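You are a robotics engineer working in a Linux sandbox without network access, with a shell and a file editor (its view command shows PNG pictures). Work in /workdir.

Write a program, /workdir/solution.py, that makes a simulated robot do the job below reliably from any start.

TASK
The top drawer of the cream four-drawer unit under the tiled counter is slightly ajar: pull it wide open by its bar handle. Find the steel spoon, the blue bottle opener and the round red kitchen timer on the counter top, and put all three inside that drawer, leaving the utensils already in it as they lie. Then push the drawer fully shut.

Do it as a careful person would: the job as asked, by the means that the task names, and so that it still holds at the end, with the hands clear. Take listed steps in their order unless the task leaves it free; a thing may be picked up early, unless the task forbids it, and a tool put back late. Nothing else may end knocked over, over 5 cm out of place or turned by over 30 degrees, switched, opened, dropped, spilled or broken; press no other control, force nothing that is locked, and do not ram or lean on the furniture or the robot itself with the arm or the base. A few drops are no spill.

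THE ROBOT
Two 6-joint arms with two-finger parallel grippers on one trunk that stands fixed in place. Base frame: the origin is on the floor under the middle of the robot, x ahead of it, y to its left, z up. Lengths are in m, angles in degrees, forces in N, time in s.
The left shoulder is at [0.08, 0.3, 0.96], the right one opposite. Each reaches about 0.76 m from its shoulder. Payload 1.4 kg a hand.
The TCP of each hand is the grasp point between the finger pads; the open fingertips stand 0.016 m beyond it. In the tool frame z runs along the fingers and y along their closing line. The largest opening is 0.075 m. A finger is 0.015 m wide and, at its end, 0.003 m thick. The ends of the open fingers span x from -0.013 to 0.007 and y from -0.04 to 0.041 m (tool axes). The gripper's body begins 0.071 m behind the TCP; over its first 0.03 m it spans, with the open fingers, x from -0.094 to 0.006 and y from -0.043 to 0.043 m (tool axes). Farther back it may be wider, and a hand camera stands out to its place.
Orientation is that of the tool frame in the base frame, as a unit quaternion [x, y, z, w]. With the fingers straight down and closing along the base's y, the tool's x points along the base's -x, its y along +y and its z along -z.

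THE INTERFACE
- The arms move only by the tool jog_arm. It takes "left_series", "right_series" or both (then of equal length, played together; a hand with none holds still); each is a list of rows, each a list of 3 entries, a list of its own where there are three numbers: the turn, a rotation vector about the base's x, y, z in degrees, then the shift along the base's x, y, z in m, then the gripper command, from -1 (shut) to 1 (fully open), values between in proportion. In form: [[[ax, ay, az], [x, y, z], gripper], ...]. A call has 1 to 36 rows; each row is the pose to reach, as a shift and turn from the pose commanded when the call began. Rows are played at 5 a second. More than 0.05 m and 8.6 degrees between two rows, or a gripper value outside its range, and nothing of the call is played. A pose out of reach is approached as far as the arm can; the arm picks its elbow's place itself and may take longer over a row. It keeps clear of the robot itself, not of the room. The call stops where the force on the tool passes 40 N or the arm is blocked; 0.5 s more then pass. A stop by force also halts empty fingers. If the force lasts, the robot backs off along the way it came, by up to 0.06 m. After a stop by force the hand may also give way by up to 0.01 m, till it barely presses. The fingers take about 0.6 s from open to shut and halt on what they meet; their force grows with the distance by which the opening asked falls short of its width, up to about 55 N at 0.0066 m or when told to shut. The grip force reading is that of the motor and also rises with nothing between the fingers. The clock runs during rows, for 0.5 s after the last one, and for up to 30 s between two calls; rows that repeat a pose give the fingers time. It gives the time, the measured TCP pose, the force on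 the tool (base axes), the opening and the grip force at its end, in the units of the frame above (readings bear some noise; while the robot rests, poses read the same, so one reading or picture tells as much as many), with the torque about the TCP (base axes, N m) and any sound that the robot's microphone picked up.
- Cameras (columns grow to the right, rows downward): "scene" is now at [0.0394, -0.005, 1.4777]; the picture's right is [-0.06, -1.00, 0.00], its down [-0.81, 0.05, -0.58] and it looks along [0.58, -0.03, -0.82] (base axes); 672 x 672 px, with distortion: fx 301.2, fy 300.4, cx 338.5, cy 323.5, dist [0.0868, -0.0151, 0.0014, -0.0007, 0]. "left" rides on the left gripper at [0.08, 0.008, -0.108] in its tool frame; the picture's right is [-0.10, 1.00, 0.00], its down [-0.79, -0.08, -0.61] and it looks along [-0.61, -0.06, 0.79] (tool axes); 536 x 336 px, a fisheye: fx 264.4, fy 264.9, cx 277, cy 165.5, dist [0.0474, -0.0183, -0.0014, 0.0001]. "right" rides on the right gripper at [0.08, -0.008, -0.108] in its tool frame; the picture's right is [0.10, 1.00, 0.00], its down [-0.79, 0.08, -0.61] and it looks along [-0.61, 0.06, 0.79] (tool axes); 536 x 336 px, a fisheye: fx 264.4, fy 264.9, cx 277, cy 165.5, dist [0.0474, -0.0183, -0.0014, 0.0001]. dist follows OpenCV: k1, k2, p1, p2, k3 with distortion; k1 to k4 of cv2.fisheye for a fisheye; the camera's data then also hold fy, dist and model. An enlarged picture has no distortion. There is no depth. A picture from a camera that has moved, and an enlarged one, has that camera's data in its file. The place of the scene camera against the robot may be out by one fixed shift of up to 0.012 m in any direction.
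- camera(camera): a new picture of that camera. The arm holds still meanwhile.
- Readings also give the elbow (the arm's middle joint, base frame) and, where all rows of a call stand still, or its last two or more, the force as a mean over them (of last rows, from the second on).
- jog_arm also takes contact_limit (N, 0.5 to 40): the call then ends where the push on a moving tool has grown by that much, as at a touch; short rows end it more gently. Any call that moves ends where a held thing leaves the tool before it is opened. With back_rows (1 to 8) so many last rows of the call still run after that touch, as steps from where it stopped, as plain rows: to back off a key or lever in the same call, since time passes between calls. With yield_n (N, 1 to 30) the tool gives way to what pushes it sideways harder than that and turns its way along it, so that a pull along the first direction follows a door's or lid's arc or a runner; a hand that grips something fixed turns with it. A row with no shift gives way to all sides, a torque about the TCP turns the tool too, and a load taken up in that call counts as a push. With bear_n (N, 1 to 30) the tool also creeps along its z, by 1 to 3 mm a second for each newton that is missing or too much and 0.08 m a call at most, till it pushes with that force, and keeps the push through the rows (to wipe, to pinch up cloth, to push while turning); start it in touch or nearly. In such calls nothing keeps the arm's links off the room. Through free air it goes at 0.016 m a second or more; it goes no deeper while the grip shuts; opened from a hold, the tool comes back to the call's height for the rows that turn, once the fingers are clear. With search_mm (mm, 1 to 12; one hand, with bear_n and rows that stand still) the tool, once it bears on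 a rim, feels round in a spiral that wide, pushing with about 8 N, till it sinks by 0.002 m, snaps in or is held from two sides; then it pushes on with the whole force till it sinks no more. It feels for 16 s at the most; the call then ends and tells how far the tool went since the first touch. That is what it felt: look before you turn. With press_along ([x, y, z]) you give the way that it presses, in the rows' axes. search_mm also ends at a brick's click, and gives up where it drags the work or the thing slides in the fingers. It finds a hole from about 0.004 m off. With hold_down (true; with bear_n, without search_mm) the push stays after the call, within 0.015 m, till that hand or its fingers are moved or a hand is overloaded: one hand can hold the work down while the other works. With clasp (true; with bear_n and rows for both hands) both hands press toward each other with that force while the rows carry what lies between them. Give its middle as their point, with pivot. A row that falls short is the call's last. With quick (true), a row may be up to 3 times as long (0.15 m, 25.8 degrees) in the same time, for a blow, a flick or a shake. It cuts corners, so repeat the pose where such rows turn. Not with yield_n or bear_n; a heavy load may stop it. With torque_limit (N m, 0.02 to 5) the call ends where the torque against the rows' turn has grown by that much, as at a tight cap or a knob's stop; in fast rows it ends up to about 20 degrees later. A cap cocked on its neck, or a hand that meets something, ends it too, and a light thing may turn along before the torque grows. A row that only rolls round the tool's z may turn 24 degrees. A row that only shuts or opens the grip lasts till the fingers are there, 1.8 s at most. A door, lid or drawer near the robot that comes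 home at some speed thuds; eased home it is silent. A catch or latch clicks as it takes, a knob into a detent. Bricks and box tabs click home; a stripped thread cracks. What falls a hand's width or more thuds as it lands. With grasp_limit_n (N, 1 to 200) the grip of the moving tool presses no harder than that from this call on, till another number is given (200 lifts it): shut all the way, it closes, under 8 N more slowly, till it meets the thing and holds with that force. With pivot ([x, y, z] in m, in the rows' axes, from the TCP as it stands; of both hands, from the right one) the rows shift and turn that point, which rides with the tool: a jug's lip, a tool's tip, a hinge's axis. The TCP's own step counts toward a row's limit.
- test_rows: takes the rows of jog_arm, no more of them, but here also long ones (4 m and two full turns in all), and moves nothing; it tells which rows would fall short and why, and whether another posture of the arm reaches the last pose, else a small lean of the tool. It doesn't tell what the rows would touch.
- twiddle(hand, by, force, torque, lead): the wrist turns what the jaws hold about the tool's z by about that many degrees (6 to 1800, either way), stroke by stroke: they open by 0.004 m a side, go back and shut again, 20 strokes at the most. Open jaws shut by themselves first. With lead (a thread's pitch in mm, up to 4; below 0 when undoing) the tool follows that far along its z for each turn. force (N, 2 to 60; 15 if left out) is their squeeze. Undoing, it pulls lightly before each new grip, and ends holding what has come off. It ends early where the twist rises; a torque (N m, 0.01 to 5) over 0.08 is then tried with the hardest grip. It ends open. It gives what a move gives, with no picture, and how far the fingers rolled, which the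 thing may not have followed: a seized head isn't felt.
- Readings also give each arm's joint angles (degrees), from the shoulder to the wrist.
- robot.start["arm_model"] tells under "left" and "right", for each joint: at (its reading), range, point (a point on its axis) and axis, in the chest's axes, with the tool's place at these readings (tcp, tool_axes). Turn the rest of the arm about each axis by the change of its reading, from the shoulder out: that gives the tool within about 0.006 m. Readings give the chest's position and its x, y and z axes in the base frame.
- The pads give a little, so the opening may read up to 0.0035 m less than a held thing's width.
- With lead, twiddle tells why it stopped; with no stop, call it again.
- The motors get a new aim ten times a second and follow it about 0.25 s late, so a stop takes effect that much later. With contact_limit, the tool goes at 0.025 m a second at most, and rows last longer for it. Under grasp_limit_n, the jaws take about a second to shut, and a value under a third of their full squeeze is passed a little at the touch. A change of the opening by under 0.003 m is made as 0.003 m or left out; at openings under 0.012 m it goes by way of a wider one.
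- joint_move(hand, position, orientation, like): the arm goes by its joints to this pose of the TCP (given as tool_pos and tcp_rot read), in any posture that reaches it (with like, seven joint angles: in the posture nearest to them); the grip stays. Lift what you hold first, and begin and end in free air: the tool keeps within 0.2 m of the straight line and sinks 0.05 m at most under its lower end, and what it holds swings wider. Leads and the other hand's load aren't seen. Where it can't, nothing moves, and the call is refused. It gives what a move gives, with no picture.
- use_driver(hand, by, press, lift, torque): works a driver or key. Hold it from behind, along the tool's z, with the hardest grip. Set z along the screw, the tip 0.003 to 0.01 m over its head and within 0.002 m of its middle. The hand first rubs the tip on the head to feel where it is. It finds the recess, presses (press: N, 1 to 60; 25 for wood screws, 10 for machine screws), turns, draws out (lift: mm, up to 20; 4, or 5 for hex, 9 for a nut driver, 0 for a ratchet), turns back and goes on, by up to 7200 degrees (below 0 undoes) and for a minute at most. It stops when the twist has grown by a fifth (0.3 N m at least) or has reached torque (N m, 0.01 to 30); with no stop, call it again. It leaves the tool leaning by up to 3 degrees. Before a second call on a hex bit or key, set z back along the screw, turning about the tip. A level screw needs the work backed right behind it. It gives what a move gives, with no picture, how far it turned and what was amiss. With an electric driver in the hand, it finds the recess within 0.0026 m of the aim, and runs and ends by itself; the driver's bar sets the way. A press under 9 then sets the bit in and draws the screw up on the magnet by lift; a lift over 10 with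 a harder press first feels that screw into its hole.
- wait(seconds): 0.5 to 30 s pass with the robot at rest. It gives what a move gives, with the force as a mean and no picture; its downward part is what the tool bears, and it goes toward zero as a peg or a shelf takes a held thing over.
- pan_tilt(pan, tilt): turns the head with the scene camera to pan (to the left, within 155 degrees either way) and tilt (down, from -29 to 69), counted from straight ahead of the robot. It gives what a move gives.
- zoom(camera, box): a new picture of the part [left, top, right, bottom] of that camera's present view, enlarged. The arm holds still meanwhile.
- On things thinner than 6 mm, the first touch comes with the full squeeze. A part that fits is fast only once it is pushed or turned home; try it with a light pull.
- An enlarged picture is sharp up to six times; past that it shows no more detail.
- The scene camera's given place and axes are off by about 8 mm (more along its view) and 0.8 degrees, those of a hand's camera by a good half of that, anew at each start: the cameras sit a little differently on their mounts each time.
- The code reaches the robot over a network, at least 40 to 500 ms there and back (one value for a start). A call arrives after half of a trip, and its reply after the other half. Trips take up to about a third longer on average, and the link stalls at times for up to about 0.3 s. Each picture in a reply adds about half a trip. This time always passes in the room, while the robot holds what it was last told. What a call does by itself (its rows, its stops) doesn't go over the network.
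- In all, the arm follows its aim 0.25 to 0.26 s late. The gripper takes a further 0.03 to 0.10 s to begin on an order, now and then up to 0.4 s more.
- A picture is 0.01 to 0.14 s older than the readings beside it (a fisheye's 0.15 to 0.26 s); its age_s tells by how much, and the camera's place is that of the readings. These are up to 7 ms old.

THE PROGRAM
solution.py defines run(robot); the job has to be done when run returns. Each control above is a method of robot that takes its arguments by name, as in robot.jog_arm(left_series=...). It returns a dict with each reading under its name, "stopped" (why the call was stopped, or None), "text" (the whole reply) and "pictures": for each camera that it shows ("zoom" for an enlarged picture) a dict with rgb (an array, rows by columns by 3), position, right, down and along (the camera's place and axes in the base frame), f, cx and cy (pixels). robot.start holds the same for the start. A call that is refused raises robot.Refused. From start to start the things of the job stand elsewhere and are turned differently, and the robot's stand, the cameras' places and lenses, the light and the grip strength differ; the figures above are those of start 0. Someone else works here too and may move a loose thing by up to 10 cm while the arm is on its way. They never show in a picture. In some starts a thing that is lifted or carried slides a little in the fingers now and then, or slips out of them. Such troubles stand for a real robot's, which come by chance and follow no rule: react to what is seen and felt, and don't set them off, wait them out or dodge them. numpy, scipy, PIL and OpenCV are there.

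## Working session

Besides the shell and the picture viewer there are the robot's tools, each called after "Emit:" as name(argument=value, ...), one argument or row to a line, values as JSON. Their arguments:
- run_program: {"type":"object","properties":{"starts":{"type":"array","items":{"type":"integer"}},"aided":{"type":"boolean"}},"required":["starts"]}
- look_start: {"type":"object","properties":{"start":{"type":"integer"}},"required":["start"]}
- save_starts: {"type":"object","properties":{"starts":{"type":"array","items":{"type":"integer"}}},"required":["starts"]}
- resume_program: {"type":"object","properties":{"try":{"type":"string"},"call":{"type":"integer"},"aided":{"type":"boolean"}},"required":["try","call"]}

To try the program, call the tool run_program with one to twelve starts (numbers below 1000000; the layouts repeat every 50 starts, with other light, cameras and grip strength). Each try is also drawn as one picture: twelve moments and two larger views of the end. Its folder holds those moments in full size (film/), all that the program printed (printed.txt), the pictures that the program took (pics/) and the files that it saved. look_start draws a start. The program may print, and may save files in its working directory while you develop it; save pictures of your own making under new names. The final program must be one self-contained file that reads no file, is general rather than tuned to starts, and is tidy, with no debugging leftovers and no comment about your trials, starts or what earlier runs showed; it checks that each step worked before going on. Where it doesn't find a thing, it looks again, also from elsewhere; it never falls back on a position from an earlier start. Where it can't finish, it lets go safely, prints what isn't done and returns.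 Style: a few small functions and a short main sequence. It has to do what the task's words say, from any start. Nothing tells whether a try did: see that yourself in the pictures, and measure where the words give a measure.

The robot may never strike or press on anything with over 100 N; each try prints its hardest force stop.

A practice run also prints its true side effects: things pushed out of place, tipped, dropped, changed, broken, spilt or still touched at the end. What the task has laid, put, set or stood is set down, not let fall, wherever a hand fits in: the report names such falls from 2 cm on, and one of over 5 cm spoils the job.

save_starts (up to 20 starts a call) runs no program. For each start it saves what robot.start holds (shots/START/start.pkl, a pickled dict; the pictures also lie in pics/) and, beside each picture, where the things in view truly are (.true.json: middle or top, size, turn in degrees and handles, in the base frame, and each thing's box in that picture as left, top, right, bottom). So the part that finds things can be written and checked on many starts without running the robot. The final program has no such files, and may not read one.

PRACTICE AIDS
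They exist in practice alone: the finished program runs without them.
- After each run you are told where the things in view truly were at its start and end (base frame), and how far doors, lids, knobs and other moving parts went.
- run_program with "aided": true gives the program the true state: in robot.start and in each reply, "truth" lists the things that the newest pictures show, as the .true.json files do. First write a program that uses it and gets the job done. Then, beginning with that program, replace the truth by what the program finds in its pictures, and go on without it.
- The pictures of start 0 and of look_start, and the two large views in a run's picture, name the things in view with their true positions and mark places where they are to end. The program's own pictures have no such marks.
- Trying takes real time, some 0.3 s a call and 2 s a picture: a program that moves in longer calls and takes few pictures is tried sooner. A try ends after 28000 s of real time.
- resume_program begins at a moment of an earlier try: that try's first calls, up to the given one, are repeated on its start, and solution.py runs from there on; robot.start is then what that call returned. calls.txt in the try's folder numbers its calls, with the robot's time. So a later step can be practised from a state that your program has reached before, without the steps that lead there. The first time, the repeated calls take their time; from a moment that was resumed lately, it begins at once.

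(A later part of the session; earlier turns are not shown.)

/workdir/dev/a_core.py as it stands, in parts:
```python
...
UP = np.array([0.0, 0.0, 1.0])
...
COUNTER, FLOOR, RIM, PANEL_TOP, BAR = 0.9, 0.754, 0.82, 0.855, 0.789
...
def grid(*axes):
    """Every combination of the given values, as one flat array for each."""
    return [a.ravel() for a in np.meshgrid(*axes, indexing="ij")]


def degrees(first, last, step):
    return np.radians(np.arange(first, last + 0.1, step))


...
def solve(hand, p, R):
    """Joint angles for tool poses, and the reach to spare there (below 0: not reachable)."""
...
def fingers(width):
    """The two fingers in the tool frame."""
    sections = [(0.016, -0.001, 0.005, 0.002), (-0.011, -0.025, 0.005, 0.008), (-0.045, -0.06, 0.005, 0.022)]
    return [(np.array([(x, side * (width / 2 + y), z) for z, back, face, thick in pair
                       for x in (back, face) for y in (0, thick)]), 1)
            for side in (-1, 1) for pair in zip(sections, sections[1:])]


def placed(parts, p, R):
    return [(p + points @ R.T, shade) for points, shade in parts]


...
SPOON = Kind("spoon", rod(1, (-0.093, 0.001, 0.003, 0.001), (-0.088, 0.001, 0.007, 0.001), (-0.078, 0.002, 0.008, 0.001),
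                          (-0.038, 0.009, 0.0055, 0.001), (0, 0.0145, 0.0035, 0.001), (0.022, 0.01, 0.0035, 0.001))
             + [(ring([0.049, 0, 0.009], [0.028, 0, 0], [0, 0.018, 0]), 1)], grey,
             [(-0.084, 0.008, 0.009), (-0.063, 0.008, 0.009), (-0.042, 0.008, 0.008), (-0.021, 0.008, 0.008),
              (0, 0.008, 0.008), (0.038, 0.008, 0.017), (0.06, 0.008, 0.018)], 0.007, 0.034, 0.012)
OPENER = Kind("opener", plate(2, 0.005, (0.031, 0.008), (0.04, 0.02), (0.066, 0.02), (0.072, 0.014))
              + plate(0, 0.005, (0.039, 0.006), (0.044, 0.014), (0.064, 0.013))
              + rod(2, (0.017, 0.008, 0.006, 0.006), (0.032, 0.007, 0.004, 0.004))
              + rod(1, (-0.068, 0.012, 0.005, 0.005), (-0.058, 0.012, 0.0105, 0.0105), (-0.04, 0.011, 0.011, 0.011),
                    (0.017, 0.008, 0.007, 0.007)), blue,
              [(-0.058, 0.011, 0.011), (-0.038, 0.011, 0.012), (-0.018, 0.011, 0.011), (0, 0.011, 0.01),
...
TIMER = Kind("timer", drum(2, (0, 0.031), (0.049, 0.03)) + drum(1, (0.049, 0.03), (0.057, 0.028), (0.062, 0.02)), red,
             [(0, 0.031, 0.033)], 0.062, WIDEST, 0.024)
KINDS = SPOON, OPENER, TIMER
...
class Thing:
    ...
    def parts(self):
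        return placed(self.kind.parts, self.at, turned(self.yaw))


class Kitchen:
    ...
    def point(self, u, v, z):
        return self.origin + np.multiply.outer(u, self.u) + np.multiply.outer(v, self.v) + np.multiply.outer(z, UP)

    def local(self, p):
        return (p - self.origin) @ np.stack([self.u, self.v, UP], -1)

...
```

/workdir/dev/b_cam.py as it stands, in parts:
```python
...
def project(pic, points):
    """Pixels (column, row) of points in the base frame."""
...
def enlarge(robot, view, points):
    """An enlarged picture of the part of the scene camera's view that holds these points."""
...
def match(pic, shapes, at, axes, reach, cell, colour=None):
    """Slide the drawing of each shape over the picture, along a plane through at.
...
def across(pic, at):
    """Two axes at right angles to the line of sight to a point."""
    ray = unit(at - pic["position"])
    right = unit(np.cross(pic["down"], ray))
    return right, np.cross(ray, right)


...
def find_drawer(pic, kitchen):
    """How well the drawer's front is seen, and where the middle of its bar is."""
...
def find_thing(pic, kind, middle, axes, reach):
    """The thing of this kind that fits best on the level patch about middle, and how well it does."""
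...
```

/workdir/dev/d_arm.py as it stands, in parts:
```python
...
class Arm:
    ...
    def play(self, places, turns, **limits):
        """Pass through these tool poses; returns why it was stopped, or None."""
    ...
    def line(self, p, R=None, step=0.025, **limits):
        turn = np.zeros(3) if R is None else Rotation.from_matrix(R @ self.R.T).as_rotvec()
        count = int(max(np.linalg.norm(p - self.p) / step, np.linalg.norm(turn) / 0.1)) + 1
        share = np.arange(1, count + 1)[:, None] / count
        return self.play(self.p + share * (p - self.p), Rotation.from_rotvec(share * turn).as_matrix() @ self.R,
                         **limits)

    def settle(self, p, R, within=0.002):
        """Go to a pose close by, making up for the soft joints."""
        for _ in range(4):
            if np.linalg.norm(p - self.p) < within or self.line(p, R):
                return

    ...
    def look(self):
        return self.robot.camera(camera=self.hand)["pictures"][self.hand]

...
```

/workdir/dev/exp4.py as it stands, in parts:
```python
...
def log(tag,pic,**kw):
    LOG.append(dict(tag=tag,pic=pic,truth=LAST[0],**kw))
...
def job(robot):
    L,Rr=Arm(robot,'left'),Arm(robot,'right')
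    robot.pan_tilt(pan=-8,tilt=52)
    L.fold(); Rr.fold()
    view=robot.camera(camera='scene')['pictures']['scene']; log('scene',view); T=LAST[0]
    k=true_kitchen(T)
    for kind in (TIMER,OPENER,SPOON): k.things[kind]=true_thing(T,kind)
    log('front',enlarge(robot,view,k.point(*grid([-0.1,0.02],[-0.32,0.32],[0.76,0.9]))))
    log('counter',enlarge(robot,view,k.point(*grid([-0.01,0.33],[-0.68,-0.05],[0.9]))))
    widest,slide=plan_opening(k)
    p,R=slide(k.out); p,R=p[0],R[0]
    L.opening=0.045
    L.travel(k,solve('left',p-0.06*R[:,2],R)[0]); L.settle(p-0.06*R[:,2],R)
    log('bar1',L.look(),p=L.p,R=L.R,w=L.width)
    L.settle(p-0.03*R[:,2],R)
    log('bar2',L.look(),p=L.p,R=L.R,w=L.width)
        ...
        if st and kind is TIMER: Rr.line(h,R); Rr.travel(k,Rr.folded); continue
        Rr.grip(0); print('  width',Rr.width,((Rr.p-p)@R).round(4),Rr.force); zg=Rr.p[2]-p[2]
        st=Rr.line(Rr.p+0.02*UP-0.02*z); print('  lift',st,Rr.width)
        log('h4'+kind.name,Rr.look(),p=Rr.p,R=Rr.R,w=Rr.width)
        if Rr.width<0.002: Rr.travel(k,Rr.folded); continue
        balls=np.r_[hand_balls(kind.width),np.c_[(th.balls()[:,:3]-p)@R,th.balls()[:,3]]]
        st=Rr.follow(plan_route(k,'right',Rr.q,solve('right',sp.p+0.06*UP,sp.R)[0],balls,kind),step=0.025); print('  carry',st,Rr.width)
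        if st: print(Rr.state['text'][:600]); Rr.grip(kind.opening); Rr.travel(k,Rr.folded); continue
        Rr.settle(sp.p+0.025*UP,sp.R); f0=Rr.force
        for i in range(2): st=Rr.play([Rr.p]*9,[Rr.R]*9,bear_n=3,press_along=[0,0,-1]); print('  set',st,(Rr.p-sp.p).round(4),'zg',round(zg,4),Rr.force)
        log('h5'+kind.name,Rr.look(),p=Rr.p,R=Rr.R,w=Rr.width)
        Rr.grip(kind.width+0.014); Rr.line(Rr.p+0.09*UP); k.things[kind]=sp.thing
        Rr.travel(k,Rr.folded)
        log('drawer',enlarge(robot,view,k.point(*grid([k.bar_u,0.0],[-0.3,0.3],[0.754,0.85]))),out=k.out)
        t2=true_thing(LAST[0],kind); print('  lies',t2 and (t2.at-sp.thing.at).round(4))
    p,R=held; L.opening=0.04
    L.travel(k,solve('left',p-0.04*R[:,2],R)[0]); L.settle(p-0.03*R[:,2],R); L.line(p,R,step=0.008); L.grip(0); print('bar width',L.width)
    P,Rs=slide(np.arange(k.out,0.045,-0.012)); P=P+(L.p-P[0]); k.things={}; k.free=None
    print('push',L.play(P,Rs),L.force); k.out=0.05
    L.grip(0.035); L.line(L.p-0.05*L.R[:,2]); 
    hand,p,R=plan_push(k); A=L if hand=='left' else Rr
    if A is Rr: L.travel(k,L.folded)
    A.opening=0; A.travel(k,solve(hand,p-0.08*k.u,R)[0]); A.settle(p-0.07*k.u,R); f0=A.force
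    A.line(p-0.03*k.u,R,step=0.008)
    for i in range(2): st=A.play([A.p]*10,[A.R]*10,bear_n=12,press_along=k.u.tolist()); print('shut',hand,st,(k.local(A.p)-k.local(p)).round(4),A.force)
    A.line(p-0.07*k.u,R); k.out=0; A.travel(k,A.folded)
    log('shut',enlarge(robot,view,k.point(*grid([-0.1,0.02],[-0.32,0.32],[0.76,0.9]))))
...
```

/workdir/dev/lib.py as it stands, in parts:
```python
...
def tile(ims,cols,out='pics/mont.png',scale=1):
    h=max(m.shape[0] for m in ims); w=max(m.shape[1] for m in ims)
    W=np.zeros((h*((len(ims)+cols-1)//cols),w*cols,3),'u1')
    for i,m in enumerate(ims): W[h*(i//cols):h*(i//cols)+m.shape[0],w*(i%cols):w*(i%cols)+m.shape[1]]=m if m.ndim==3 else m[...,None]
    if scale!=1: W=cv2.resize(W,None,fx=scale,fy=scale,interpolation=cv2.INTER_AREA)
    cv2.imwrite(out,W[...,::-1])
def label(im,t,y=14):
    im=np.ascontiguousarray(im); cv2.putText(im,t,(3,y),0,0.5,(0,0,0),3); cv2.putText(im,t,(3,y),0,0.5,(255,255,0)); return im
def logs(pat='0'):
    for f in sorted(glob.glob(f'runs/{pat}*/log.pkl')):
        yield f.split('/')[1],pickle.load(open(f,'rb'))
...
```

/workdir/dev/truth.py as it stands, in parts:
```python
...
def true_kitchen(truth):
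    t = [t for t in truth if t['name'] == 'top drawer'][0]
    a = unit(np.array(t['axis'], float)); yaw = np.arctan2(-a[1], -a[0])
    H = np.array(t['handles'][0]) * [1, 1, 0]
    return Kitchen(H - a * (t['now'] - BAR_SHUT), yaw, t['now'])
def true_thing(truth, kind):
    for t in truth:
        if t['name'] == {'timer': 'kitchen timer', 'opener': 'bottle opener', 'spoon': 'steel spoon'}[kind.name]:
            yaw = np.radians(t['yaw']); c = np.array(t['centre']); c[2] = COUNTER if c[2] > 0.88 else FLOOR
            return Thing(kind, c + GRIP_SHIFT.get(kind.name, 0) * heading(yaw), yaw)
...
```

View /workdir/pics/mont.png

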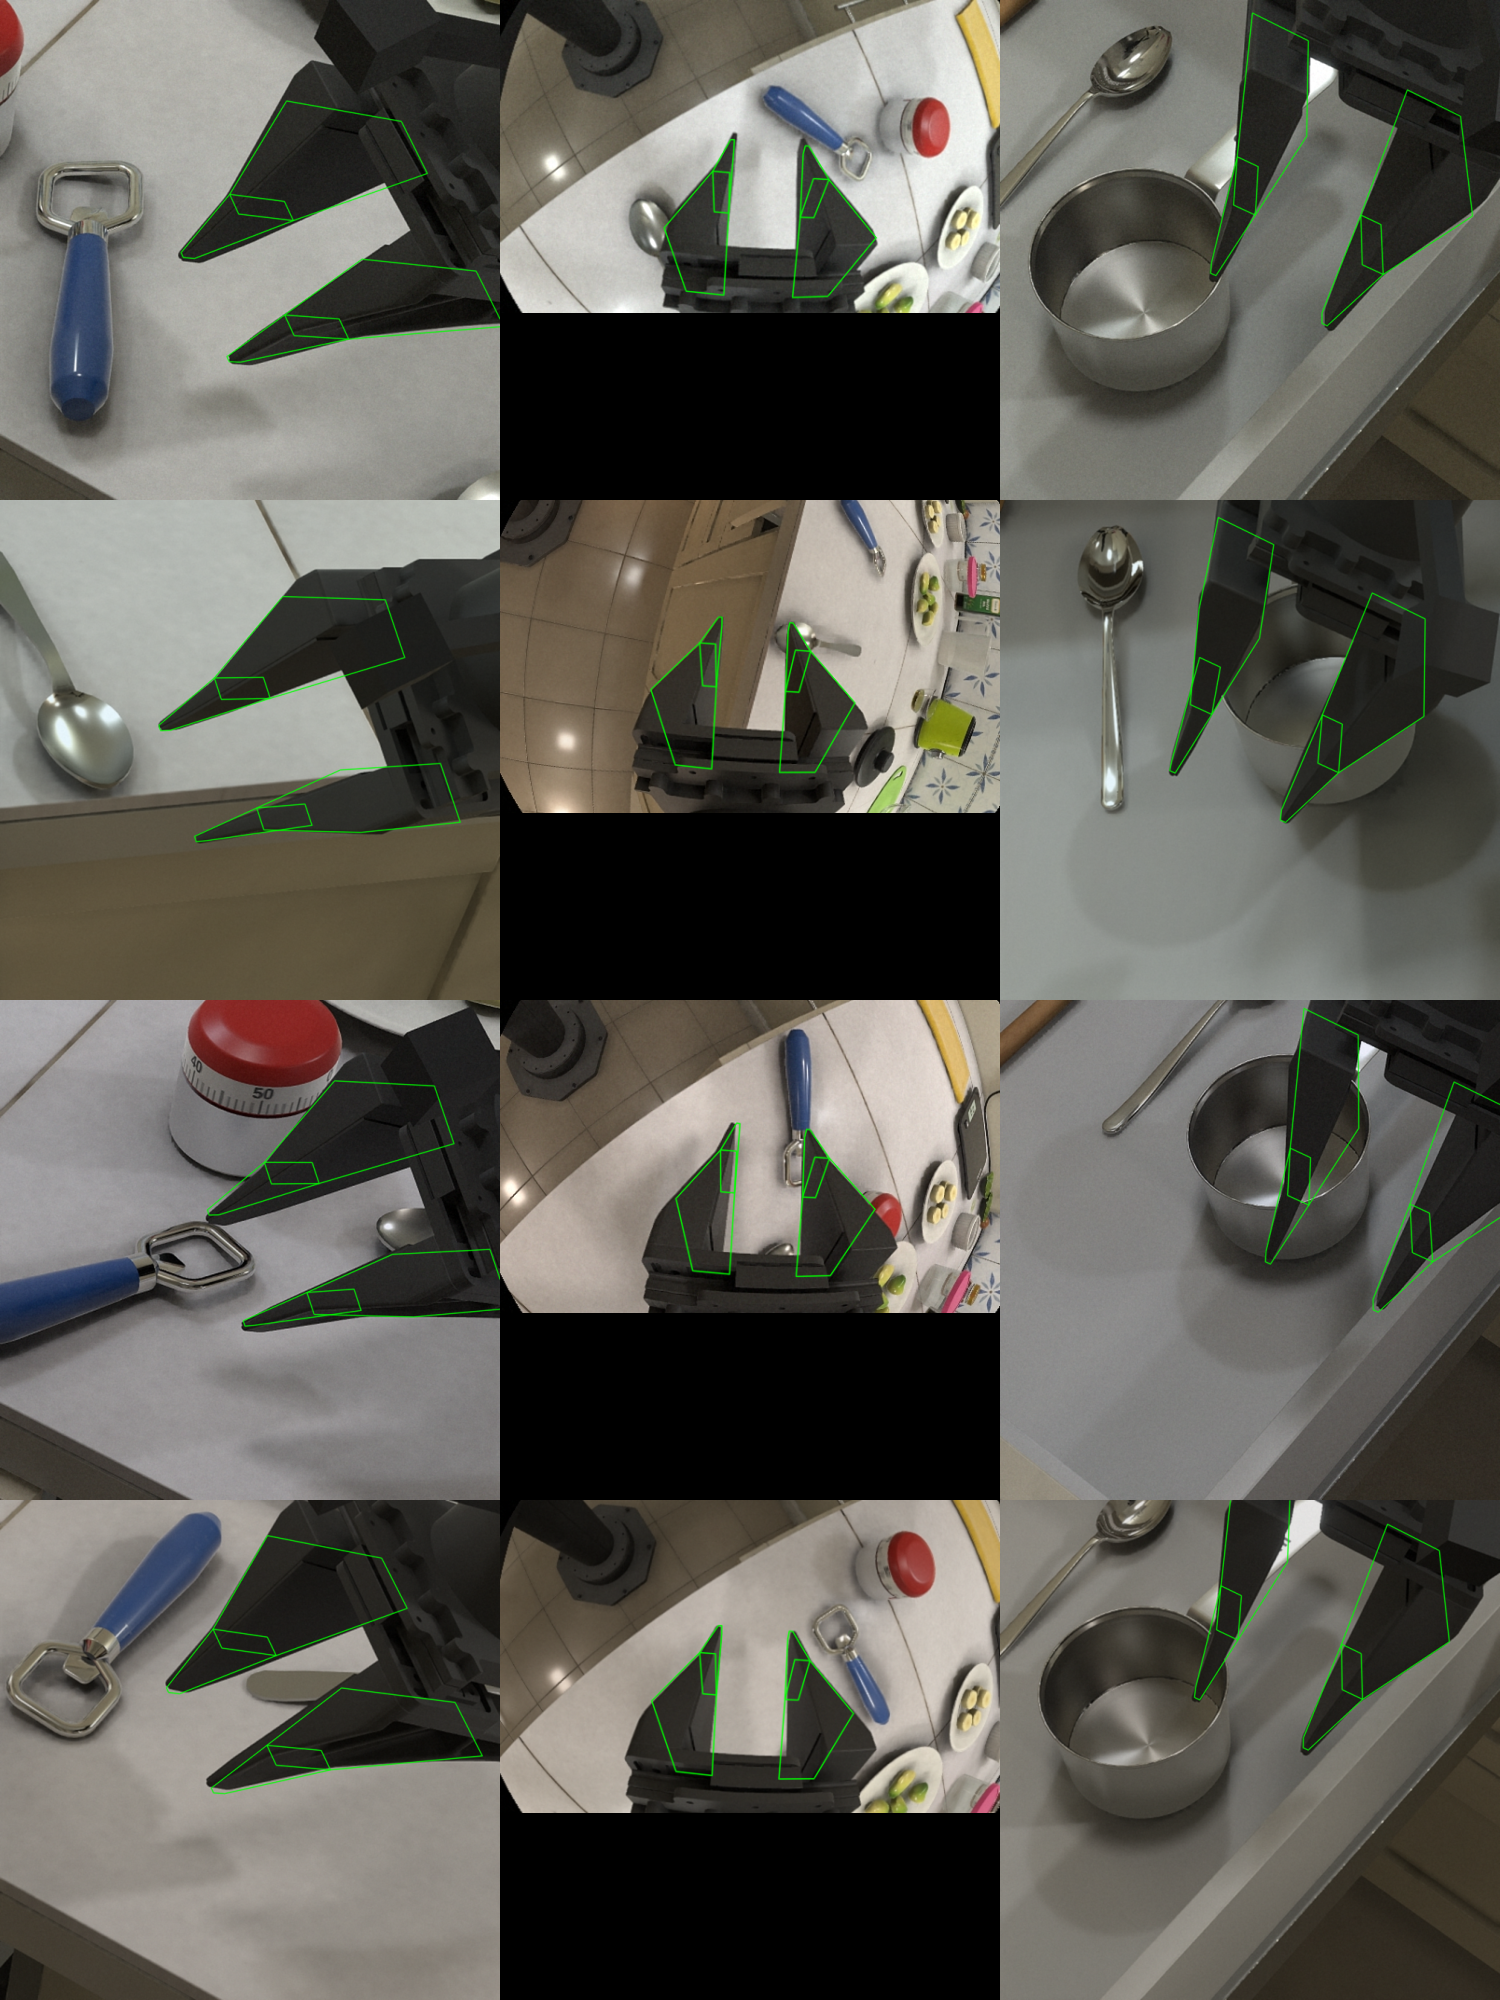

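```bash
cd /workdir; cat > dev/t4.py <<'EOF'
exec(open('dev/lib.py').read())
from scipy.optimize import least_squares
def moved(pic,x):
    M=Rotation.from_rotvec(x[3:]).as_matrix()
    return dict(pic,position=pic['position']+x[:3],**{a:M@pic[a] for a in('right','down','along')})
def tipfit(pic,e,reach):
    ax=across(pic,e['p']); tip=e['p']+0.016*e['R'][:,2]; ray=np.cross(*ax)
    turns=[Rotation.from_rotvec(a*ray+b*e['R'][:,2]).as_matrix() for a,b in zip(*grid(degrees(-6,6,3),degrees(-6,6,6)))]
    return match(pic,[placed(fingers(e['w']),tip+M@(e['p']-tip),M@e['R']) for M in turns],tip,ax,(reach,reach),0.0007,dark),ax
for n,L in logs('0'):
    E={e['tag']:e for e in L[::-1]}
    if 'counter' not in E: continue
    T=L[0]['truth']; kt=true_kitchen(T); pairs=[]
    for kind in KINDS:
        t=true_thing(T,kind); _,th=find_thing(E['counter']['pic'],kind,t.at,(kt.u,kt.v),(0.04,0.04)); pairs.append((t.at,th.at))
    pairs.append((kt.point(kt.bar_u,0,BAR),find_drawer(E['front']['pic'],kt)[1]))
    k2=true_kitchen(E['drawer']['truth']); pairs.append((k2.point(k2.bar_u,0,BAR),find_drawer(E['drawer']['pic'],k2)[1]))
    v=E['scene']['pic']
    r=least_squares(lambda x:np.r_[np.concatenate([project(moved(v,x),a)-project(v,b) for a,b in pairs])/0.6,x[:3]/0.007,x[3:]/0.008],np.zeros(6),x_scale=0.01)
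    print(n,'cam',(r.x[:3]*1e3).round(),np.degrees(r.x[3:]).round(1),'res',r.fun[:10].std().round(1),'open bar seen-true',(kt.local(pairs[-1][1])-kt.local(pairs[-1][0]))[:2].round(3))
    for e in L:
        if e['tag'] in('tipA','tipB','tipC'):
            (fit,i,sh),ax=tipfit(moved(e['pic'],r.x),e,0.035); print('   ',e['tag'],round(fit,2),'arm err (tool axes)',(sh@e['R']*1e3).round(),np.degrees(solve('right',e['p'],e['R'])[0]).round())
        if e['tag'][:2]=='h1':
            kind=[k for k in KINDS if k.name==e['tag'][2:]][0]; t=true_thing(e['truth'],kind)
            (f0,i,sh),ax=tipfit(e['pic'],e,0.014); pic=dict(e['pic'],position=e['pic']['position']-sh)
            at=t.at+kind.grip_height*UP; ax=across(pic,at); ray=np.cross(*ax)
            V=[(a,b,c) for a in degrees(-6,6,6) for b in degrees(-6,6,6) for c in (-.012,0,.012)]
            shapes=[[(at+(p-at)@Rotation.from_rotvec(a*ray+b*UP).as_matrix().T+c*ray,s) for p,s in t.parts()] for a,b,c in V]
            fit,i,s2=match(pic,shapes,at,ax,(0.025,0.025),0.0007,kind.colour)
            print('   ',e['tag'],round(f0,2),(sh@e['R']*1e3).round(),round(fit,2),'arm err',(-s2@e['R']*1e3).round(),np.round(V[i],2),np.degrees(solve('right',e['p'],e['R'])[0]).round())
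EOF
python3 dev/t4.py
```

```text
008_start0 cam [-3.  2.  9.] [ 0.6  0.  -0. ] res 0.8 open bar seen-true [ 0.008 -0.014]
    h1timer 0.42 [1. 3. 0.] 0.59 arm err [ 3. -3.  1.] [0.   0.   0.01] [ 10.  40.  47.  75.   7. -19.]
    h1opener 0.41 [2. 5. 1.] 0.18 arm err [2. 3. 1.] [0.1  0.1  0.01] [ -2.  48.  49.  47.  17. -54.]
    h1spoon 0.46 [-1.  4. -1.] 0.53 arm err [ 2. -2.  1.] [0. 0. 0.] [-10.  10.  98.  49.  -4.  36.]
009_start13 cam [ 7.  5. -9.] [ 0.5 -0.3 -0.2] res 0.8 open bar seen-true [-0.002 -0.012]
    h1timer 0.31 [ 1. -4.  1.] 0.52 arm err [-3. -1. -2.] [0. 0. 0.] [  8.  42.  45.  70.   5. -11.]
    h1opener 0.33 [ 6. -5.  5.] 0.01 arm err [ 3.  3. -0.] [0.1  0.1  0.01] [-15.  46.  47.  63.  -2.  42.]
    h1spoon 0.39 [ 7. -3.  5.] 0.44 arm err [5. 0. 2.] [0.1  0.1  0.01] [-17.  16.  92.  52.  -9.  -6.]
009_start4 cam [ 3. -0.  0.] [ 0.3 -0.8 -0.6] res 1.0 open bar seen-true [-0.012 -0.016]
    h1timer 0.52 [2. 2. 1.] 0.46 arm err [ 5. -0.  2.] [0.1  0.   0.01] [20. 24. 87. 21. -7.  6.]
    h1opener 0.45 [2. 3. 2.] 0.22 arm err [-4. -2. -2.] [0.1  0.   0.01] [  7.  48.  48.  52. -21.  54.]
    h1spoon 0.4 [2. 0. 2.] 0.46 arm err [  4. -18.   3.] [-0.1   0.   -0.01] [ -8.  29.  72.  74. -25.  80.]
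010_start51 cam [ 6.  1. -4.] [-0.1 -0.5  0.4] res 1.4 open bar seen-true [-0.006 -0.006]
    tipA 0.63 arm err (tool axes) [ 1. -2.  2.] [-9. 39. 63. 74. 33. 68.]
    tipB 0.27 arm err (tool axes) [ -2. -12. -12.] [34. 75. 40. 78. 40. 21.]
    tipC 0.57 arm err (tool axes) [ -4.  -7. -10.] [27. 49. 62. 71. 40. 38.]
010_start52 cam [-1. -2. -0.] [ 0.1 -0.1 -0.2] res 0.6 open bar seen-true [0.    0.002]
    tipA 0.58 arm err (tool axes) [ 0. -3.  1.] [-14.  44.  57.  64.  39.  63.]
    tipB 0.52 arm err (tool axes) [-1.  1. -1.] [25. 57. 77. 50. 41. 36.]
    tipC 0.57 arm err (tool axes) [0. 0. 0.] [29. 64. 43. 72. 41. 41.]
    h1timer 0.47 [ 3. -2.  3.] 0.24 arm err [-3.  5. -1.] [0.   0.   0.01] [21. 41. 75.  1. 17. -9.]
    h1opener 0.44 [ 3. -2.  2.] 0.26 arm err [-2. -3. -1.] [0.1  0.1  0.01] [ 18.  48.  66.   8. -16.  45.]
    h1spoon 0.46 [ 3. -2.  2.] 0.4 arm err [-0.  4. -0.] [0.   0.   0.01] [ 2. 47. 56. 33.  1. -1.]
010_start53 cam [ 1. 10.  0.] [ 0.9 -0.4 -0.3] res 0.6 open bar seen-true [ 0.007 -0.024]
    tipA 0.57 arm err (tool axes) [ 1. -0.  2.] [-13.  40.  65.  61.  39.  63.]
    tipB 0.27 arm err (tool axes) [ -7.  -8. -16.] [26. 61. 67. 54. 42. 36.]
    tipC 0.47 arm err (tool axes) [ -6.  -9. -14.] [29. 48. 65. 69. 40. 40.]
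    h1timer 0.34 [1. 6. 0.] 0.33 arm err [24.  7. 10.] [-0.1  -0.1  -0.01] [ -6.  39.  63.  31.  12. -11.]
    h1opener 0.41 [-1.  6. -1.] 0.49 arm err [  7. -13.   5.] [0.   0.   0.01] [ 4. 42. 53. 63. -6. 79.]
    h1spoon 0.38 [2. 5. 1.] 0.43 arm err [10. 14.  4.] [-0.1  0.   0. ] [-13.  46.  45.  70.  10. -74.]
011_start105 cam [-11.   0.  -1.] [-0.   0.5  0.1] res 0.6 open bar seen-true [0.014 0.017]
    tipA 0.59 arm err (tool axes) [-1.  0. -1.] [-9. 38. 64. 74. 33. 68.]
    tipC 0.5 arm err (tool axes) [ -5.  -5. -10.] [27. 49. 61. 71. 40. 38.]
    h1timer 0.44 [-2. -2. -1.] 0.5 arm err [12.  0.  5.] [-0.1  0.1  0. ] [ 11.  41.  55.  46.  12. -14.]
    h1opener 0.37 [-2. -1. -1.] 0.28 arm err [ 6. -7.  3.] [0. 0. 0.] [  9.  48.  44.  62. -18.  52.]
    h1spoon 0.38 [-0. -2. -0.] 0.45 arm err [16. -5.  8.] [0.   0.1  0.01] [ -9.  41.  53.  72. -12.  97.]
011_start156 cam [ 1. -1. -3.] [ 0.5 -0.2 -0.5] res 0.5 open bar seen-true [-0.003 -0.006]
    tipA 0.57 arm err (tool axes) [-2. -2. -3.] [-14.  40.  55.  70.  39.  63.]
    tipC 0.53 arm err (tool axes) [-3. -3. -4.] [23. 51. 50. 68. 39. 58.]
    h1timer 0.49 [-3. -0. -2.] 0.54 arm err [-2. -1. -1.] [0.   0.   0.01] [  5.  43.  43.  71.   6. -14.]
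    h1opener 0.4 [-1.  2. -1.] 0.25 arm err [3. 2. 1.] [-0.1   0.    0.01] [-2. 43. 63. 29.  2. -1.]
    h1spoon 0.42 [-4.  3. -3.] 0.51 arm err [ 0.  1. -0.] [0.   0.   0.01] [-12.  47.  43.  76.  -7.  42.]
011_start207 cam [-1.  1.  7.] [ 0.2 -0.5 -0.2] res 2.9 open bar seen-true [-0.007 -0.012]
    tipA 0.62 arm err (tool axes) [ 0. -8.  5.] [-21.  30.  78.  77.  33.  54.]
    tipC 0.56 arm err (tool axes) [4. 3. 7.] [28. 56. 58. 67. 41. 38.]
    h1timer 0.45 [-5. -2. -4.] 0.65 arm err [-4. -5. -2.] [ 0.1  -0.1   0.01] [  1.  29.  63.  75.  10. -38.]
    h1opener 0.43 [-4.  0. -3.] 0.29 arm err [-3. -3. -2.] [-0.1  -0.1   0.01] [-8. 44. 48. 68.  2. -5.]
    h1spoon 0.37 [-5. -0. -3.] 0.48 arm err [-1. -4. -0.] [-0.1  -0.1  -0.01] [-28.  30.  69.  73.  -7.  40.]
011_start258 cam [  7.  -5. -11.] [-0.5 -0.5  0.3] res 0.9 open bar seen-true [-0.015  0.005]
    tipA 0.62 arm err (tool axes) [ -3.   6. -10.] [-21.  29.  79.  76.  32.  54.]
    tipC 0.54 arm err (tool axes) [ -6.  -2. -10.] [28. 56. 59. 66. 41. 39.]
    h1timer 0.48 [1. 3. 0.] 0.66 arm err [ 0.  3. -0.] [0.   0.   0.01] [  4.  31.  61.  75.   9. -35.]
    h1opener 0.37 [2. 3. 1.] 0.14 arm err [4. 0. 2.] [0.1  0.1  0.01] [  3.  48.  45.  65. -23.  62.]
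    h1spoon 0.35 [3. 5. 2.] 0.54 arm err [ 7. -6.  4.] [-0.1   0.1  -0.01] [-18.  40.  54.  77.   7. -65.]
011_start310 cam [-2. -2. -9.] [-0.4  0.3 -0.1] res 0.9 open bar seen-true [-0.002  0.023]
    tipA 0.56 arm err (tool axes) [-1. -2. -2.] [-1. 38. 68. 66. 40. 54.]
    h1opener 0.44 [ 4. -2.  3.] 0.16 arm err [ 1. -1.  0.] [0.   0.   0.01] [  9.  48.  45.  63.  27. -55.]
    h1spoon 0.47 [ 3. -2.  2.] 0.45 arm err [10. -7.  5.] [ 0.    0.1  -0.01] [-10.  38.  58.  76.  13. -57.]
011_start361 cam [-2. -0. -1.] [-0.1 -0.  -0.5] res 1.0 open bar seen-true [-0.003  0.003]
    tipA 0.62 arm err (tool axes) [-2. -1. -3.] [-21.  29.  79.  76.  33.  54.]
    tipC 0.52 arm err (tool axes) [-2. -5. -5.] [27. 56. 59. 67. 41. 38.]
    h1timer 0.4 [-2. -7. -1.] 0.52 arm err [-1.  2. -1.] [0.   0.1  0.01] [  4.  45.  42.  66.   8. -14.]
    h1opener 0.4 [-2. -4. -1.] 0.4 arm err [1. 2. 0.] [0.1  0.1  0.01] [-5. 32. 69. 58.  7. 48.]
    h1spoon 0.42 [-1. -6.  0.] 0.49 arm err [1. 1. 1.] [0.1  0.1  0.01] [-20.  24.  79.  68.   3. -15.]
```

```bash
cd /workdir; python3 - <<'EOF'
s=open('dev/exp4.py').read()
s=s.replace("for kind in (TIMER,OPENER,SPOON):\n        th=k.things[kind]","for kind in KINDS:\n        th=k.things[kind]")
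s=s.replace("Rr.settle(sp.p+0.025*UP,sp.R); f0=Rr.force","Rr.settle(sp.p+0.03*UP,sp.R); f0=Rr.force\n        log('place'+kind.name,enlarge(robot,view,Rr.p+np.array(grid(*[[-0.08,0.08]]*3)).T),p=Rr.p,R=Rr.R,w=Rr.width,gp=p,gR=R,th=(th.at,th.yaw))\n        log('placeH'+kind.name,Rr.look(),p=Rr.p,R=Rr.R,w=Rr.width)")
s=s.replace("for i in range(2): st=A.play([A.p]*10,[A.R]*10,bear_n=12,","for i in range(3): st=A.play([A.p]*10,[A.R]*10,bear_n=5,").replace("A.line(p-0.03*k.u,R,step=0.008)","A.line(p-0.04*k.u,R,step=0.008)")
open('dev/exp6.py','w').write(s)
EOF
cat dev/a_core.py dev/b_cam.py dev/c_plan.py dev/d_arm.py dev/truth.py dev/exp6.py > solution.py
```

```text
(no output)
```

Emit:
run_program(
  starts=[51,52,156,361],
  aided=true,
)

```text
start 51: the program ran to its end; ended at 182 s after 120 calls; force stops 0; side effects: none; picture: runs/012_start51/film.png
truly, at the start (base frame, m): top drawer middle [0.86, -0.097, 0.772], slid to 0.05 (shut 0.0, open 0.475); bottle opener middle [0.58, -0.209, 0.912], turned -15.0 degrees; steel spoon middle [0.476, -0.378, 0.908], turned 121.0 degrees; kitchen timer middle [0.679, -0.17, 0.917], turned -135.0 degrees; dial middle [0.679, -0.17, 0.948], turned to 0.0 degrees (shut 0.0, open 355.0); hand towel middle [0.52, 0.588, 1.116], its own corners [[0.406, 0.678, 0.989], [0.609, 0.481, 0.992], [0.626, 0.504, 0.995], [0.43, 0.696, 0.999]], 7% lying open; left cupboard door middle [0.38, -0.367, 0.506], turned to 0.0 degrees (shut 0.0, open 108.0); blender lid middle [0.499, -0.64, 0.922], turned -135.0 degrees
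truly, at the end (base frame, m): top drawer middle [0.896, -0.132, 0.772], slid to 0.0 (shut 0.0, open 0.475); hand towel middle [0.52, 0.588, 1.116], its own corners [[0.406, 0.678, 0.989], [0.609, 0.481, 0.992], [0.626, 0.504, 0.995], [0.43, 0.696, 0.999]], 7% lying open; blender lid middle [0.499, -0.64, 0.922], turned -135.0 degrees
truly, parts that move: top drawer slides from 0 (shut) to 475 (open) mm: 50 at the start, 0 to 434.3 on the way, 0 at the end; dial turns from 0 (shut) to 355 (open) degrees: 0 at the start, 0 to 0 on the way, 0 at the end; left cupboard door turns from 0 (shut) to 108 (open) degrees: 0 at the start, 0 to 0 on the way, 0 at the end; second drawer slides from 0 (shut) to 475 (open) mm: 0 at the start, 0 to 0 on the way, 0 at the end; kitchen scale tare button slides from 0 (shut) to 2 (open) mm: -0 at the start, -0 to -0 on the way, -0 at the end; third drawer slides from 0 (shut) to 475 (open) mm: 0 at the start, 0 to 0 on the way, 0 at the end
slide 0.46 [1] [0.] [ 0. 66. 60.] 0.027 0.036
bar in None [-0.0006364   0.00011732 -0.0013787 ]
bar width 0.0116 [-0.00049497 -0.00056825 -0.00060411]
pull None [ 0.00844782  0.00233345 -0.00028028] [ 3.8 -0.8  0. ] 0.0113
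out 0.43692257048139 [0.4343]
spoon tilt,lean [20. 10.] [0.015 0.016 0.02  0.    0.   ]
   bear None [-0.0023  0.0008 -0.0066] [-0.8  0.8  4.7]
   bear None [-0.0022  0.0008 -0.0064] [-2.1  2.3  6.1]
  down None [-0.0022  0.0008 -0.0064] [-3.2  1.4 -1.5] [-2.1  2.3  6.1]
  width 0.0078 [-0.004  -0.0008 -0.0048] [-3.3  0.7  4.3]
  lift None 0.0078
route right spoon 0.574 0.014
  carry None 0.0078
  set None [0.0018 0.0043 0.0196] zg 0.0056 [0.9 0.4 0.8]
  set None [0.0022 0.0051 0.0105] zg 0.0056 [-1.1 -0.9  3.8]
  lies [ 0.015  -0.0077  0.    ]
opener tilt,lean [25. -5.] [ 8.0e-03  1.0e-02  2.8e-02  0.0e+00 -1.2e+01]
   bear None [ 0.0006  0.0018 -0.0105] [3.2 2.6 4.8]
   bear None [ 0.0004  0.0016 -0.01  ] [0.7 1.1 4.8]
clock: 84.7 left_tool_pos: [0.2254, 0.3006, 1.0369] left_tcp_rot: [0.004, 0.964, -0.002, 0.266] left_contact_force: [-0.7, 0.1, -1.0] left_mean force: [-0.11, 0.2, -0.78] left_wrist_torque: [-0.06, -0
  down None [ 0.0004  0.0016 -0.01  ] [-8.3 -2.4 -3.6] [0.7 1.1 4.8]
  width 0.0186 [-0.0003  0.0029 -0.0084] [-7.7 -1.6  1. ]
  lift None 0.0186
route right opener 0.383 0.008
  carry None 0.0186
  set None [0.0033 0.0036 0.0123] zg 0.0075 [1.1 1.  1.1]
  set None [0.0059 0.0067 0.0105] zg 0.0075 [-0.2 -0.4  5.1]
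  lies [ 0.0275 -0.0128  0.    ]
timer tilt,lean [60.  0.] [ 7.e-03  7.e-03  4.e-03 -5.e+00  0.e+00]
  down None [-0.0028  0.0023 -0.0012] [-7.9 -4.3 -1.5] [-10.   -2.9  -1.4]
  width 0.0621 [-0.0036  0.0033 -0.0006] [-0.6  1.   1.2]
  lift None 0.0621
route right timer 0.255 0.006
  carry None 0.061
  set None [0.0011 0.0028 0.0109] zg 0.0034 [-5.1 -7.4  2.1]
  set None [0.0042 0.0068 0.0105] zg 0.0034 [-1.8 -1.6  3.8]
  lies [ 0.0114 -0.0137  0.    ]
bar width 0.0116
push None [-13.7   4.4   4.4]
shut left None [-0.0341  0.0001  0.0023] [-7.4  5.5  3.4]
shut left None [-0.0196  0.      0.0019] [-7.9  3.9  6.7]
shut left None [-0.0103  0.001   0.0018] [-15.5  10.3   6.6]

start 52: the program ran to its end; ended at 159 s after 98 calls; force stops 0; side effects: none; picture: runs/012_start52/film.png
truly, at the start (base frame, m): top drawer middle [0.827, 0.19, 0.772], slid to 0.05 (shut 0.0, open 0.475); bottle opener middle [0.741, -0.109, 0.912], turned -19.0 degrees; steel spoon middle [0.712, -0.27, 0.908], turned -176.0 degrees; kitchen timer middle [0.684, 0.006, 0.917], turned -35.0 degrees; dish cloth middle [0.765, 0.306, 0.906], its own corners [[0.646, 0.343, 0.903], [0.648, 0.339, 0.91], [0.865, 0.371, 0.909], [0.864, 0.376, 0.903]], 53% lying open; hand towel middle [0.102, 0.434, 1.116], its own corners [[-0.042, 0.416, 0.989], [0.241, 0.421, 0.992], [0.237, 0.449, 0.995], [-0.038, 0.446, 0.999]], 7% lying open; dial middle [0.684, 0.006, 0.948], turned to 0.0 degrees (shut 0.0, open 355.0)
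truly, at the end (base frame, m): top drawer middle [0.877, 0.19, 0.772], slid to 0.0 (shut 0.0, open 0.475); bottle opener middle [0.727, -0.155, 0.912], turned -7.0 degrees; steel spoon middle [0.744, 0.135, 0.762], turned -71.0 degrees; kitchen timer middle [0.78, 0.025, 0.771], turned 4.0 degrees; hand towel middle [0.102, 0.434, 1.116], its own corners [[-0.042, 0.416, 0.989], [0.241, 0.421, 0.992], [0.237, 0.449, 0.995], [-0.038, 0.446, 0.999]], 7% lying open
truly, parts that move: top drawer slides from 0 (shut) to 475 (open) mm: 50 at the start, -0 to 351.6 on the way, 0 at the end; dial turns from 0 (shut) to 355 (open) degrees: 0 at the start, 0 to 0 on the way, 0 at the end; second drawer slides from 0 (shut) to 475 (open) mm: 0 at the start, 0 to 0 on the way, 0 at the end; kitchen scale tare button slides from 0 (shut) to 2 (open) mm: -0 at the start, -0 to -0 on the way, -0 at the end; third drawer slides from 0 (shut) to 475 (open) mm: 0 at the start, 0 to 0 on the way, 0 at the end
slide 0.385 [-1] [0.] [ 0. 45. 20.] 0.031 0.017
bar in None [ 1.80000000e-03 -5.93771055e-03 -5.11275740e-05]
bar width 0.0114 [ 0.0011      0.00085564 -0.0001532 ]
pull None [ 0.01623192 -0.003      -0.00074911] [4.3 1.7 0.2] 0.0114
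out 0.35344722081498514 [0.3516]
spoon tilt,lean [45. 10.] [0.019 0.016 0.049 0.    0.   ]
   bear None [-0.0047  0.0022  0.0037] [ 1.8 -1.  -0.1]
   bear None [-0.012   0.0022  0.0135] [-7.4 -0.9  2.8]
  down None [-0.012   0.0022  0.0135] [ 6.4 -1.2  0.9] [-7.4 -0.9  2.8]
  width 0.007 [-0.0127  0.0023  0.0138] [-7.4 -1.4  1.3]
  lift None 0.007
route right spoon 0.571 -0.001
  carry None 0.007
  set None [0.0038 0.0051 0.0115] zg -0.0003 [-0.7 -0.2  2.8]
  set None [0.0047 0.01   0.0083] zg -0.0003 [-1.7 -0.8  4.5]
  lies [ 0.0034 -0.0058  0.    ]
opener tilt,lean [45. 30.] [ 1.1e-02  2.0e-02  9.7e-02 -1.0e+01 -2.4e+01]
MOVED [-0.01409406 -0.0464074   0.        ]
timer tilt,lean [64.  0.] [0.01  0.005 0.054 0.    0.   ]
  down None [ 0.0002 -0.0013 -0.0011] [-4.1 -0.6  0. ] [-8.2 -3.3 -0.8]
  width 0.0615 [ 0.0001 -0.0014 -0.0008] [-3.1 -2.6  1.2]
  lift None 0.0615
route right timer 0.239 0.004
  carry None 0.0611
  set None [-0.0002  0.0029  0.008 ] zg 0.0003 [-2.6 -1.6  1.7]
  set None [0.0029 0.0072 0.0064] zg 0.0003 [-3.2 -2.4  3.5]
  lies [0.0034 0.01   0.    ]
bar width 0.0114
push None [-8.   0.9  4. ]
shut left None [-0.032  -0.0009  0.0013] [-8.8  3.2  3.5]
shut left None [-0.0105  0.0029 -0.0053] [-9.2  5.   4.2]
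shut left None [-0.0099  0.0023 -0.0055] [-15.4   6.2   6.5]

start 156: the program ran to its end; ended at 235 s after 124 calls; force stops 0; side effects: none; picture: runs/012_start156/film.png
truly, at the start (base frame, m): top drawer middle [0.896, -0.132, 0.772], slid to 0.05 (shut 0.0, open 0.475); bottle opener middle [0.678, -0.319, 0.912], turned 0.0 degrees; steel spoon middle [0.544, -0.387, 0.908], turned -54.0 degrees; kitchen timer middle [0.58, -0.238, 0.917], turned -28.0 degrees; dial middle [0.58, -0.238, 0.948], turned to 0.0 degrees (shut 0.0, open 355.0); hand towel middle [0.556, 0.553, 1.116], its own corners [[0.441, 0.642, 0.989], [0.645, 0.446, 0.992], [0.662, 0.468, 0.995], [0.465, 0.661, 0.999]], 7% lying open; left cupboard door middle [0.416, -0.403, 0.506], turned to 0.0 degrees (shut 0.0, open 108.0); blender lid middle [0.534, -0.675, 0.922], turned -135.0 degrees
truly, at the end (base frame, m): top drawer middle [0.907, -0.143, 0.772], slid to 0.0342 (shut 0.0, open 0.475); hand towel middle [0.556, 0.553, 1.116], its own corners [[0.441, 0.642, 0.989], [0.645, 0.446, 0.992], [0.662, 0.468, 0.995], [0.465, 0.661, 0.999]], 7% lying open
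truly, parts that move: top drawer slides from 0 (shut) to 475 (open) mm: 50 at the start, 34.2 to 434 on the way, 34.2 at the end; dial turns from 0 (shut) to 355 (open) degrees: 0 at the start, 0 to 0 on the way, 0 at the end; left cupboard door turns from 0 (shut) to 108 (open) degrees: 0 at the start, 0 to 0 on the way, 0 at the end; second drawer slides from 0 (shut) to 475 (open) mm: 0 at the start, 0 to 0 on the way, 0 at the end; kitchen scale tare button slides from 0 (shut) to 2 (open) mm: -0 at the start, -0 to -0 on the way, -0 at the end; third drawer slides from 0 (shut) to 475 (open) mm: 0 at the start, 0 to 0 on the way, 0 at the end
slide 0.46 [1] [0.] [20. 66. 60.] 0.021 0.037
bar in None [ 0.0008737  -0.00053875 -0.00077256]
bar width 0.0109 [ 0.00062252 -0.00493862 -0.00042894]
pull None [ 0.00822576  0.0019799  -0.00179956] [ 3.5 -2.1  0.9] 0.0109
out 0.434963841702105 [0.434]
spoon tilt,lean [15.  5.] [1.2e-02 1.7e-02 6.0e-03 0.0e+00 1.2e+01]
   bear None [-0.002   0.0032 -0.0028] [-7.4  1.5 -0.3]
   bear None [-0.0035  0.0031  0.    ] [3.1 0.2 6.5]
  down None [-0.0035  0.0031  0.    ] [ 3.3 -0.1 -0.4] [3.1 0.2 6.5]
  width 0.007 [-0.0041  0.0003  0.0015] [ 3.6 -0.7  5.1]
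  lift None 0.007
route right spoon 0.585 0.011
  carry None 0.007
  set None [0.0022 0.0036 0.0139] zg -0.0004 [0.9 0.4 0.5]
  set None [0.0032 0.0047 0.003 ] zg -0.0004 [0.2 0.7 3.4]
  lies [0.0007 0.0044 0.    ]
opener tilt,lean [ 40. -10.] [0.006 0.016 0.106 0.    0.   ]
   bear None [-0.006  -0.0023  0.001 ] [8.8 1.6 3.5]
   bear None [-0.01   -0.0026  0.0057] [-10.2   1.2   1.3]
clock: 106.5 left_tool_pos: [0.2206, 0.2996, 1.0329] left_tcp_rot: [0.0, 0.966, -0.002, 0.259] left_contact_force: [-0.1, 0.0, -0.2] left_mean force: [0.4, 0.39, -0.14] left_wrist_torque: [-0.02, -0.0
  down None [-0.01   -0.0026  0.0057] [6.  0.7 1.3] [-10.2   1.2   1.3]
  width 0.0161 [-0.0123 -0.0029  0.0062] [5.8 0.3 6.1]
  lift None 0.0161
route right opener 0.445 -0.002
  carry None 0.0161
  set None [0.0003 0.0019 0.0044] zg 0.0036 [2.7 1.2 1.4]
  set None [0.0049 0.0059 0.0035] zg 0.0036 [-1.2 -2.9  6. ]
  lies [-0.0026 -0.0077  0.    ]
timer tilt,lean [24.  0.] [0.009 0.013 0.035 0.    0.   ]
  down None [-0.0014  0.0001 -0.0022] [ 5.4 -0.3  2.7] [8.9 1.2 2.5]
  width 0.0606 [-0.0006  0.0005 -0.0014] [ 0.8 -0.8  2. ]
  lift None 0.0606
route right timer 0.315 0.018
  carry None 0.0606
  set None [0.003  0.0011 0.0069] zg 0.0015 [-0.3  0.7  0. ]
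  set None [0.0047 0.0009 0.0017] zg 0.0015 [-4.6 -1.8  4.7]
  lies [0.0032 0.0012 0.    ]
bar width 0.0109
push None [-18.5   5.3   6.9]
shut right None [-0.0512  0.0038 -0.0015] [-9.4  0.1  3. ]
shut right None [-0.0504  0.0039 -0.0012] [-8.6 -0.1  3.9]
shut right None [-0.0472  0.0043 -0.0018] [-8.8  2.1  4.6]

start 361: the program ran to its end; ended at 197 s after 114 calls; force stops 0; side effects: none; picture: runs/012_start361/film.png
truly, at the start (base frame, m): top drawer middle [0.79, -0.167, 0.772], slid to 0.05 (shut 0.0, open 0.475); bottle opener middle [0.561, -0.293, 0.912], turned 130.0 degrees; steel spoon middle [0.415, -0.431, 0.908], turned -4.0 degrees; kitchen timer middle [0.608, -0.24, 0.917], turned -135.0 degrees; dial middle [0.608, -0.24, 0.948], turned to 0.0 degrees (shut 0.0, open 355.0); hand towel middle [0.45, 0.518, 1.116], its own corners [[0.335, 0.607, 0.989], [0.539, 0.411, 0.992], [0.556, 0.433, 0.995], [0.359, 0.625, 0.999]], 7% lying open; left cupboard door middle [0.31, -0.438, 0.506], turned to 0.0 degrees (shut 0.0, open 108.0); piece of avocado middle [0.662, -0.499, 0.917], turned 165.0 degrees; piece of avocado middle [0.691, -0.461, 0.915], turned -115.0 degrees
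truly, at the end (base frame, m): top drawer middle [0.825, -0.203, 0.772], slid to 0.0 (shut 0.0, open 0.475); hand towel middle [0.45, 0.518, 1.116], its own corners [[0.335, 0.607, 0.989], [0.539, 0.411, 0.992], [0.556, 0.433, 0.995], [0.359, 0.625, 0.999]], 7% lying open; blender lid middle [0.428, -0.711, 0.922], turned -135.0 degrees
truly, parts that move: top drawer slides from 0 (shut) to 475 (open) mm: 50 at the start, -0 to 433.3 on the way, 0 at the end; dial turns from 0 (shut) to 355 (open) degrees: 0 at the start, 0 to 0 on the way, 0 at the end; left cupboard door turns from 0 (shut) to 108 (open) degrees: 0 at the start, 0 to 0 on the way, 0 at the end; second drawer slides from 0 (shut) to 475 (open) mm: 0 at the start, 0 to 0 on the way, 0 at the end; kitchen scale tare button slides from 0 (shut) to 2 (open) mm: -0 at the start, -0 to -0 on the way, -0 at the end; third drawer slides from 0 (shut) to 475 (open) mm: 0 at the start, 0 to 0 on the way, 0 at the end
slide 0.46 [1] [0.] [ 0. 59. 60.] 0.038 0.031
bar in None [-0.00240416  0.00015848 -0.00192759]
bar width 0.0113 [-0.00367696 -0.00435656 -0.00100327]
pull None [ 0.00599017  0.00459619 -0.00535167] [ 4.5 -2.6 -0.5] 0.0113
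out 0.43764195148622964 [0.4332]
spoon tilt,lean [10.  0.] [0.023 0.022 0.038 0.    0.   ]
   bear None [-0.0026 -0.0009  0.0002] [-0.6 -1.4  3.8]
   bear None [-0.0026 -0.0009  0.0002] [ 1.8 -1.7  6.3]
  down None [-0.0026 -0.0009  0.0002] [-4.2  1.2 -2.2] [ 1.8 -1.7  6.3]
  width 0.0071 [-0.0036  0.0006  0.0003] [ 1.4 -1.2  6.4]
  lift None 0.0071
route right spoon 0.431 0.012
  carry None 0.0071
  set None [0.0006 0.0037 0.0097] zg 0.0003 [-0.7 -0.2  2. ]
  set None [0.0023 0.0062 0.0038] zg 0.0003 [-0.2 -0.7  4. ]
  lies [0.0024 0.0015 0.    ]
opener tilt,lean [ 5. 15.] [  0.01    0.013   0.015 -10.      0.   ]
   bear None [-0.0026  0.002   0.0008] [ 5.3 -1.4  6. ]
   bear None [-0.0026  0.002   0.0008] [ 4.9 -1.1  7.1]
clock: 91.7 left_tool_pos: [0.2234, 0.3012, 1.0362] left_tcp_rot: [0.006, 0.965, -0.008, 0.262] left_contact_force: [0.1, 0.4, -0.5] left_mean force: [0.35, 1.21, -0.44] left_wrist_torque: [-0.01, -0.
  down None [-0.0026  0.002   0.0008] [-0.2  0.6  0.9] [ 4.9 -1.1  7.1]
  width 0.0178 [-0.0023 -0.0008  0.003 ] [-4.  -0.1  2.2]
  lift None 0.0178
route right opener 0.353 0.013
  carry None 0.0178
  set None [0.0016 0.0023 0.0072] zg -0.0029 [0.  0.3 2.8]
  set None [0.0048 0.0056 0.0059] zg -0.0029 [-3.1 -2.6  4.5]
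  lies [0.001  0.0029 0.    ]
timer tilt,lean [28.  0.] [0.007 0.01  0.102 0.    0.   ]
  down None [ 0.002  -0.001  -0.0017] [9.5 0.2 4.4] [-7.4 -0.8 -1.7]
  width 0.0608 [ 0.0008 -0.0012 -0.0012] [ 1.  -0.7  1.1]
  lift None 0.0608
route right timer 0.216 0.013
  carry None 0.0608
  set None [0.0036 0.001  0.0076] zg 0.0007 [1.5 0.5 0.2]
  set None [0.0045 0.0018 0.0006] zg 0.0007 [-1.1 -0.6  4.1]
  lies [0.006  0.0024 0.    ]
bar width 0.0118
push None [-10.    4.4   3.2]
shut left None [-0.0339  0.0017  0.0008] [-8.5 10.3  6.8]
shut left None [-0.0124 -0.0003  0.0046] [-7.8 10.1  6.1]
shut left None [-0.0124 -0.0005  0.0044] [-12.9  13.8   7. ]
```

```bash
cd /workdir; cat > dev/g5.py <<'EOF'
exec(open('dev/lib.py').read())
ims=[]
for n,L in logs('012'):
    for e in L:
        if re.match('place[sot]',e['tag']): ims.append(label(cv2.resize(e['pic']['rgb'],(420,420),interpolation=cv2.INTER_AREA),n+e['tag']))
    while len(ims)%4!=3: ims.append(ims[0]*0)
    ims.append(cv2.resize([e for e in L if e['tag']=='drawer'][-1]['pic']['rgb'],(420,420),interpolation=cv2.INTER_AREA))
tile(ims,4)
EOF
python3 dev/g5.py
```

```text
(no output)
```

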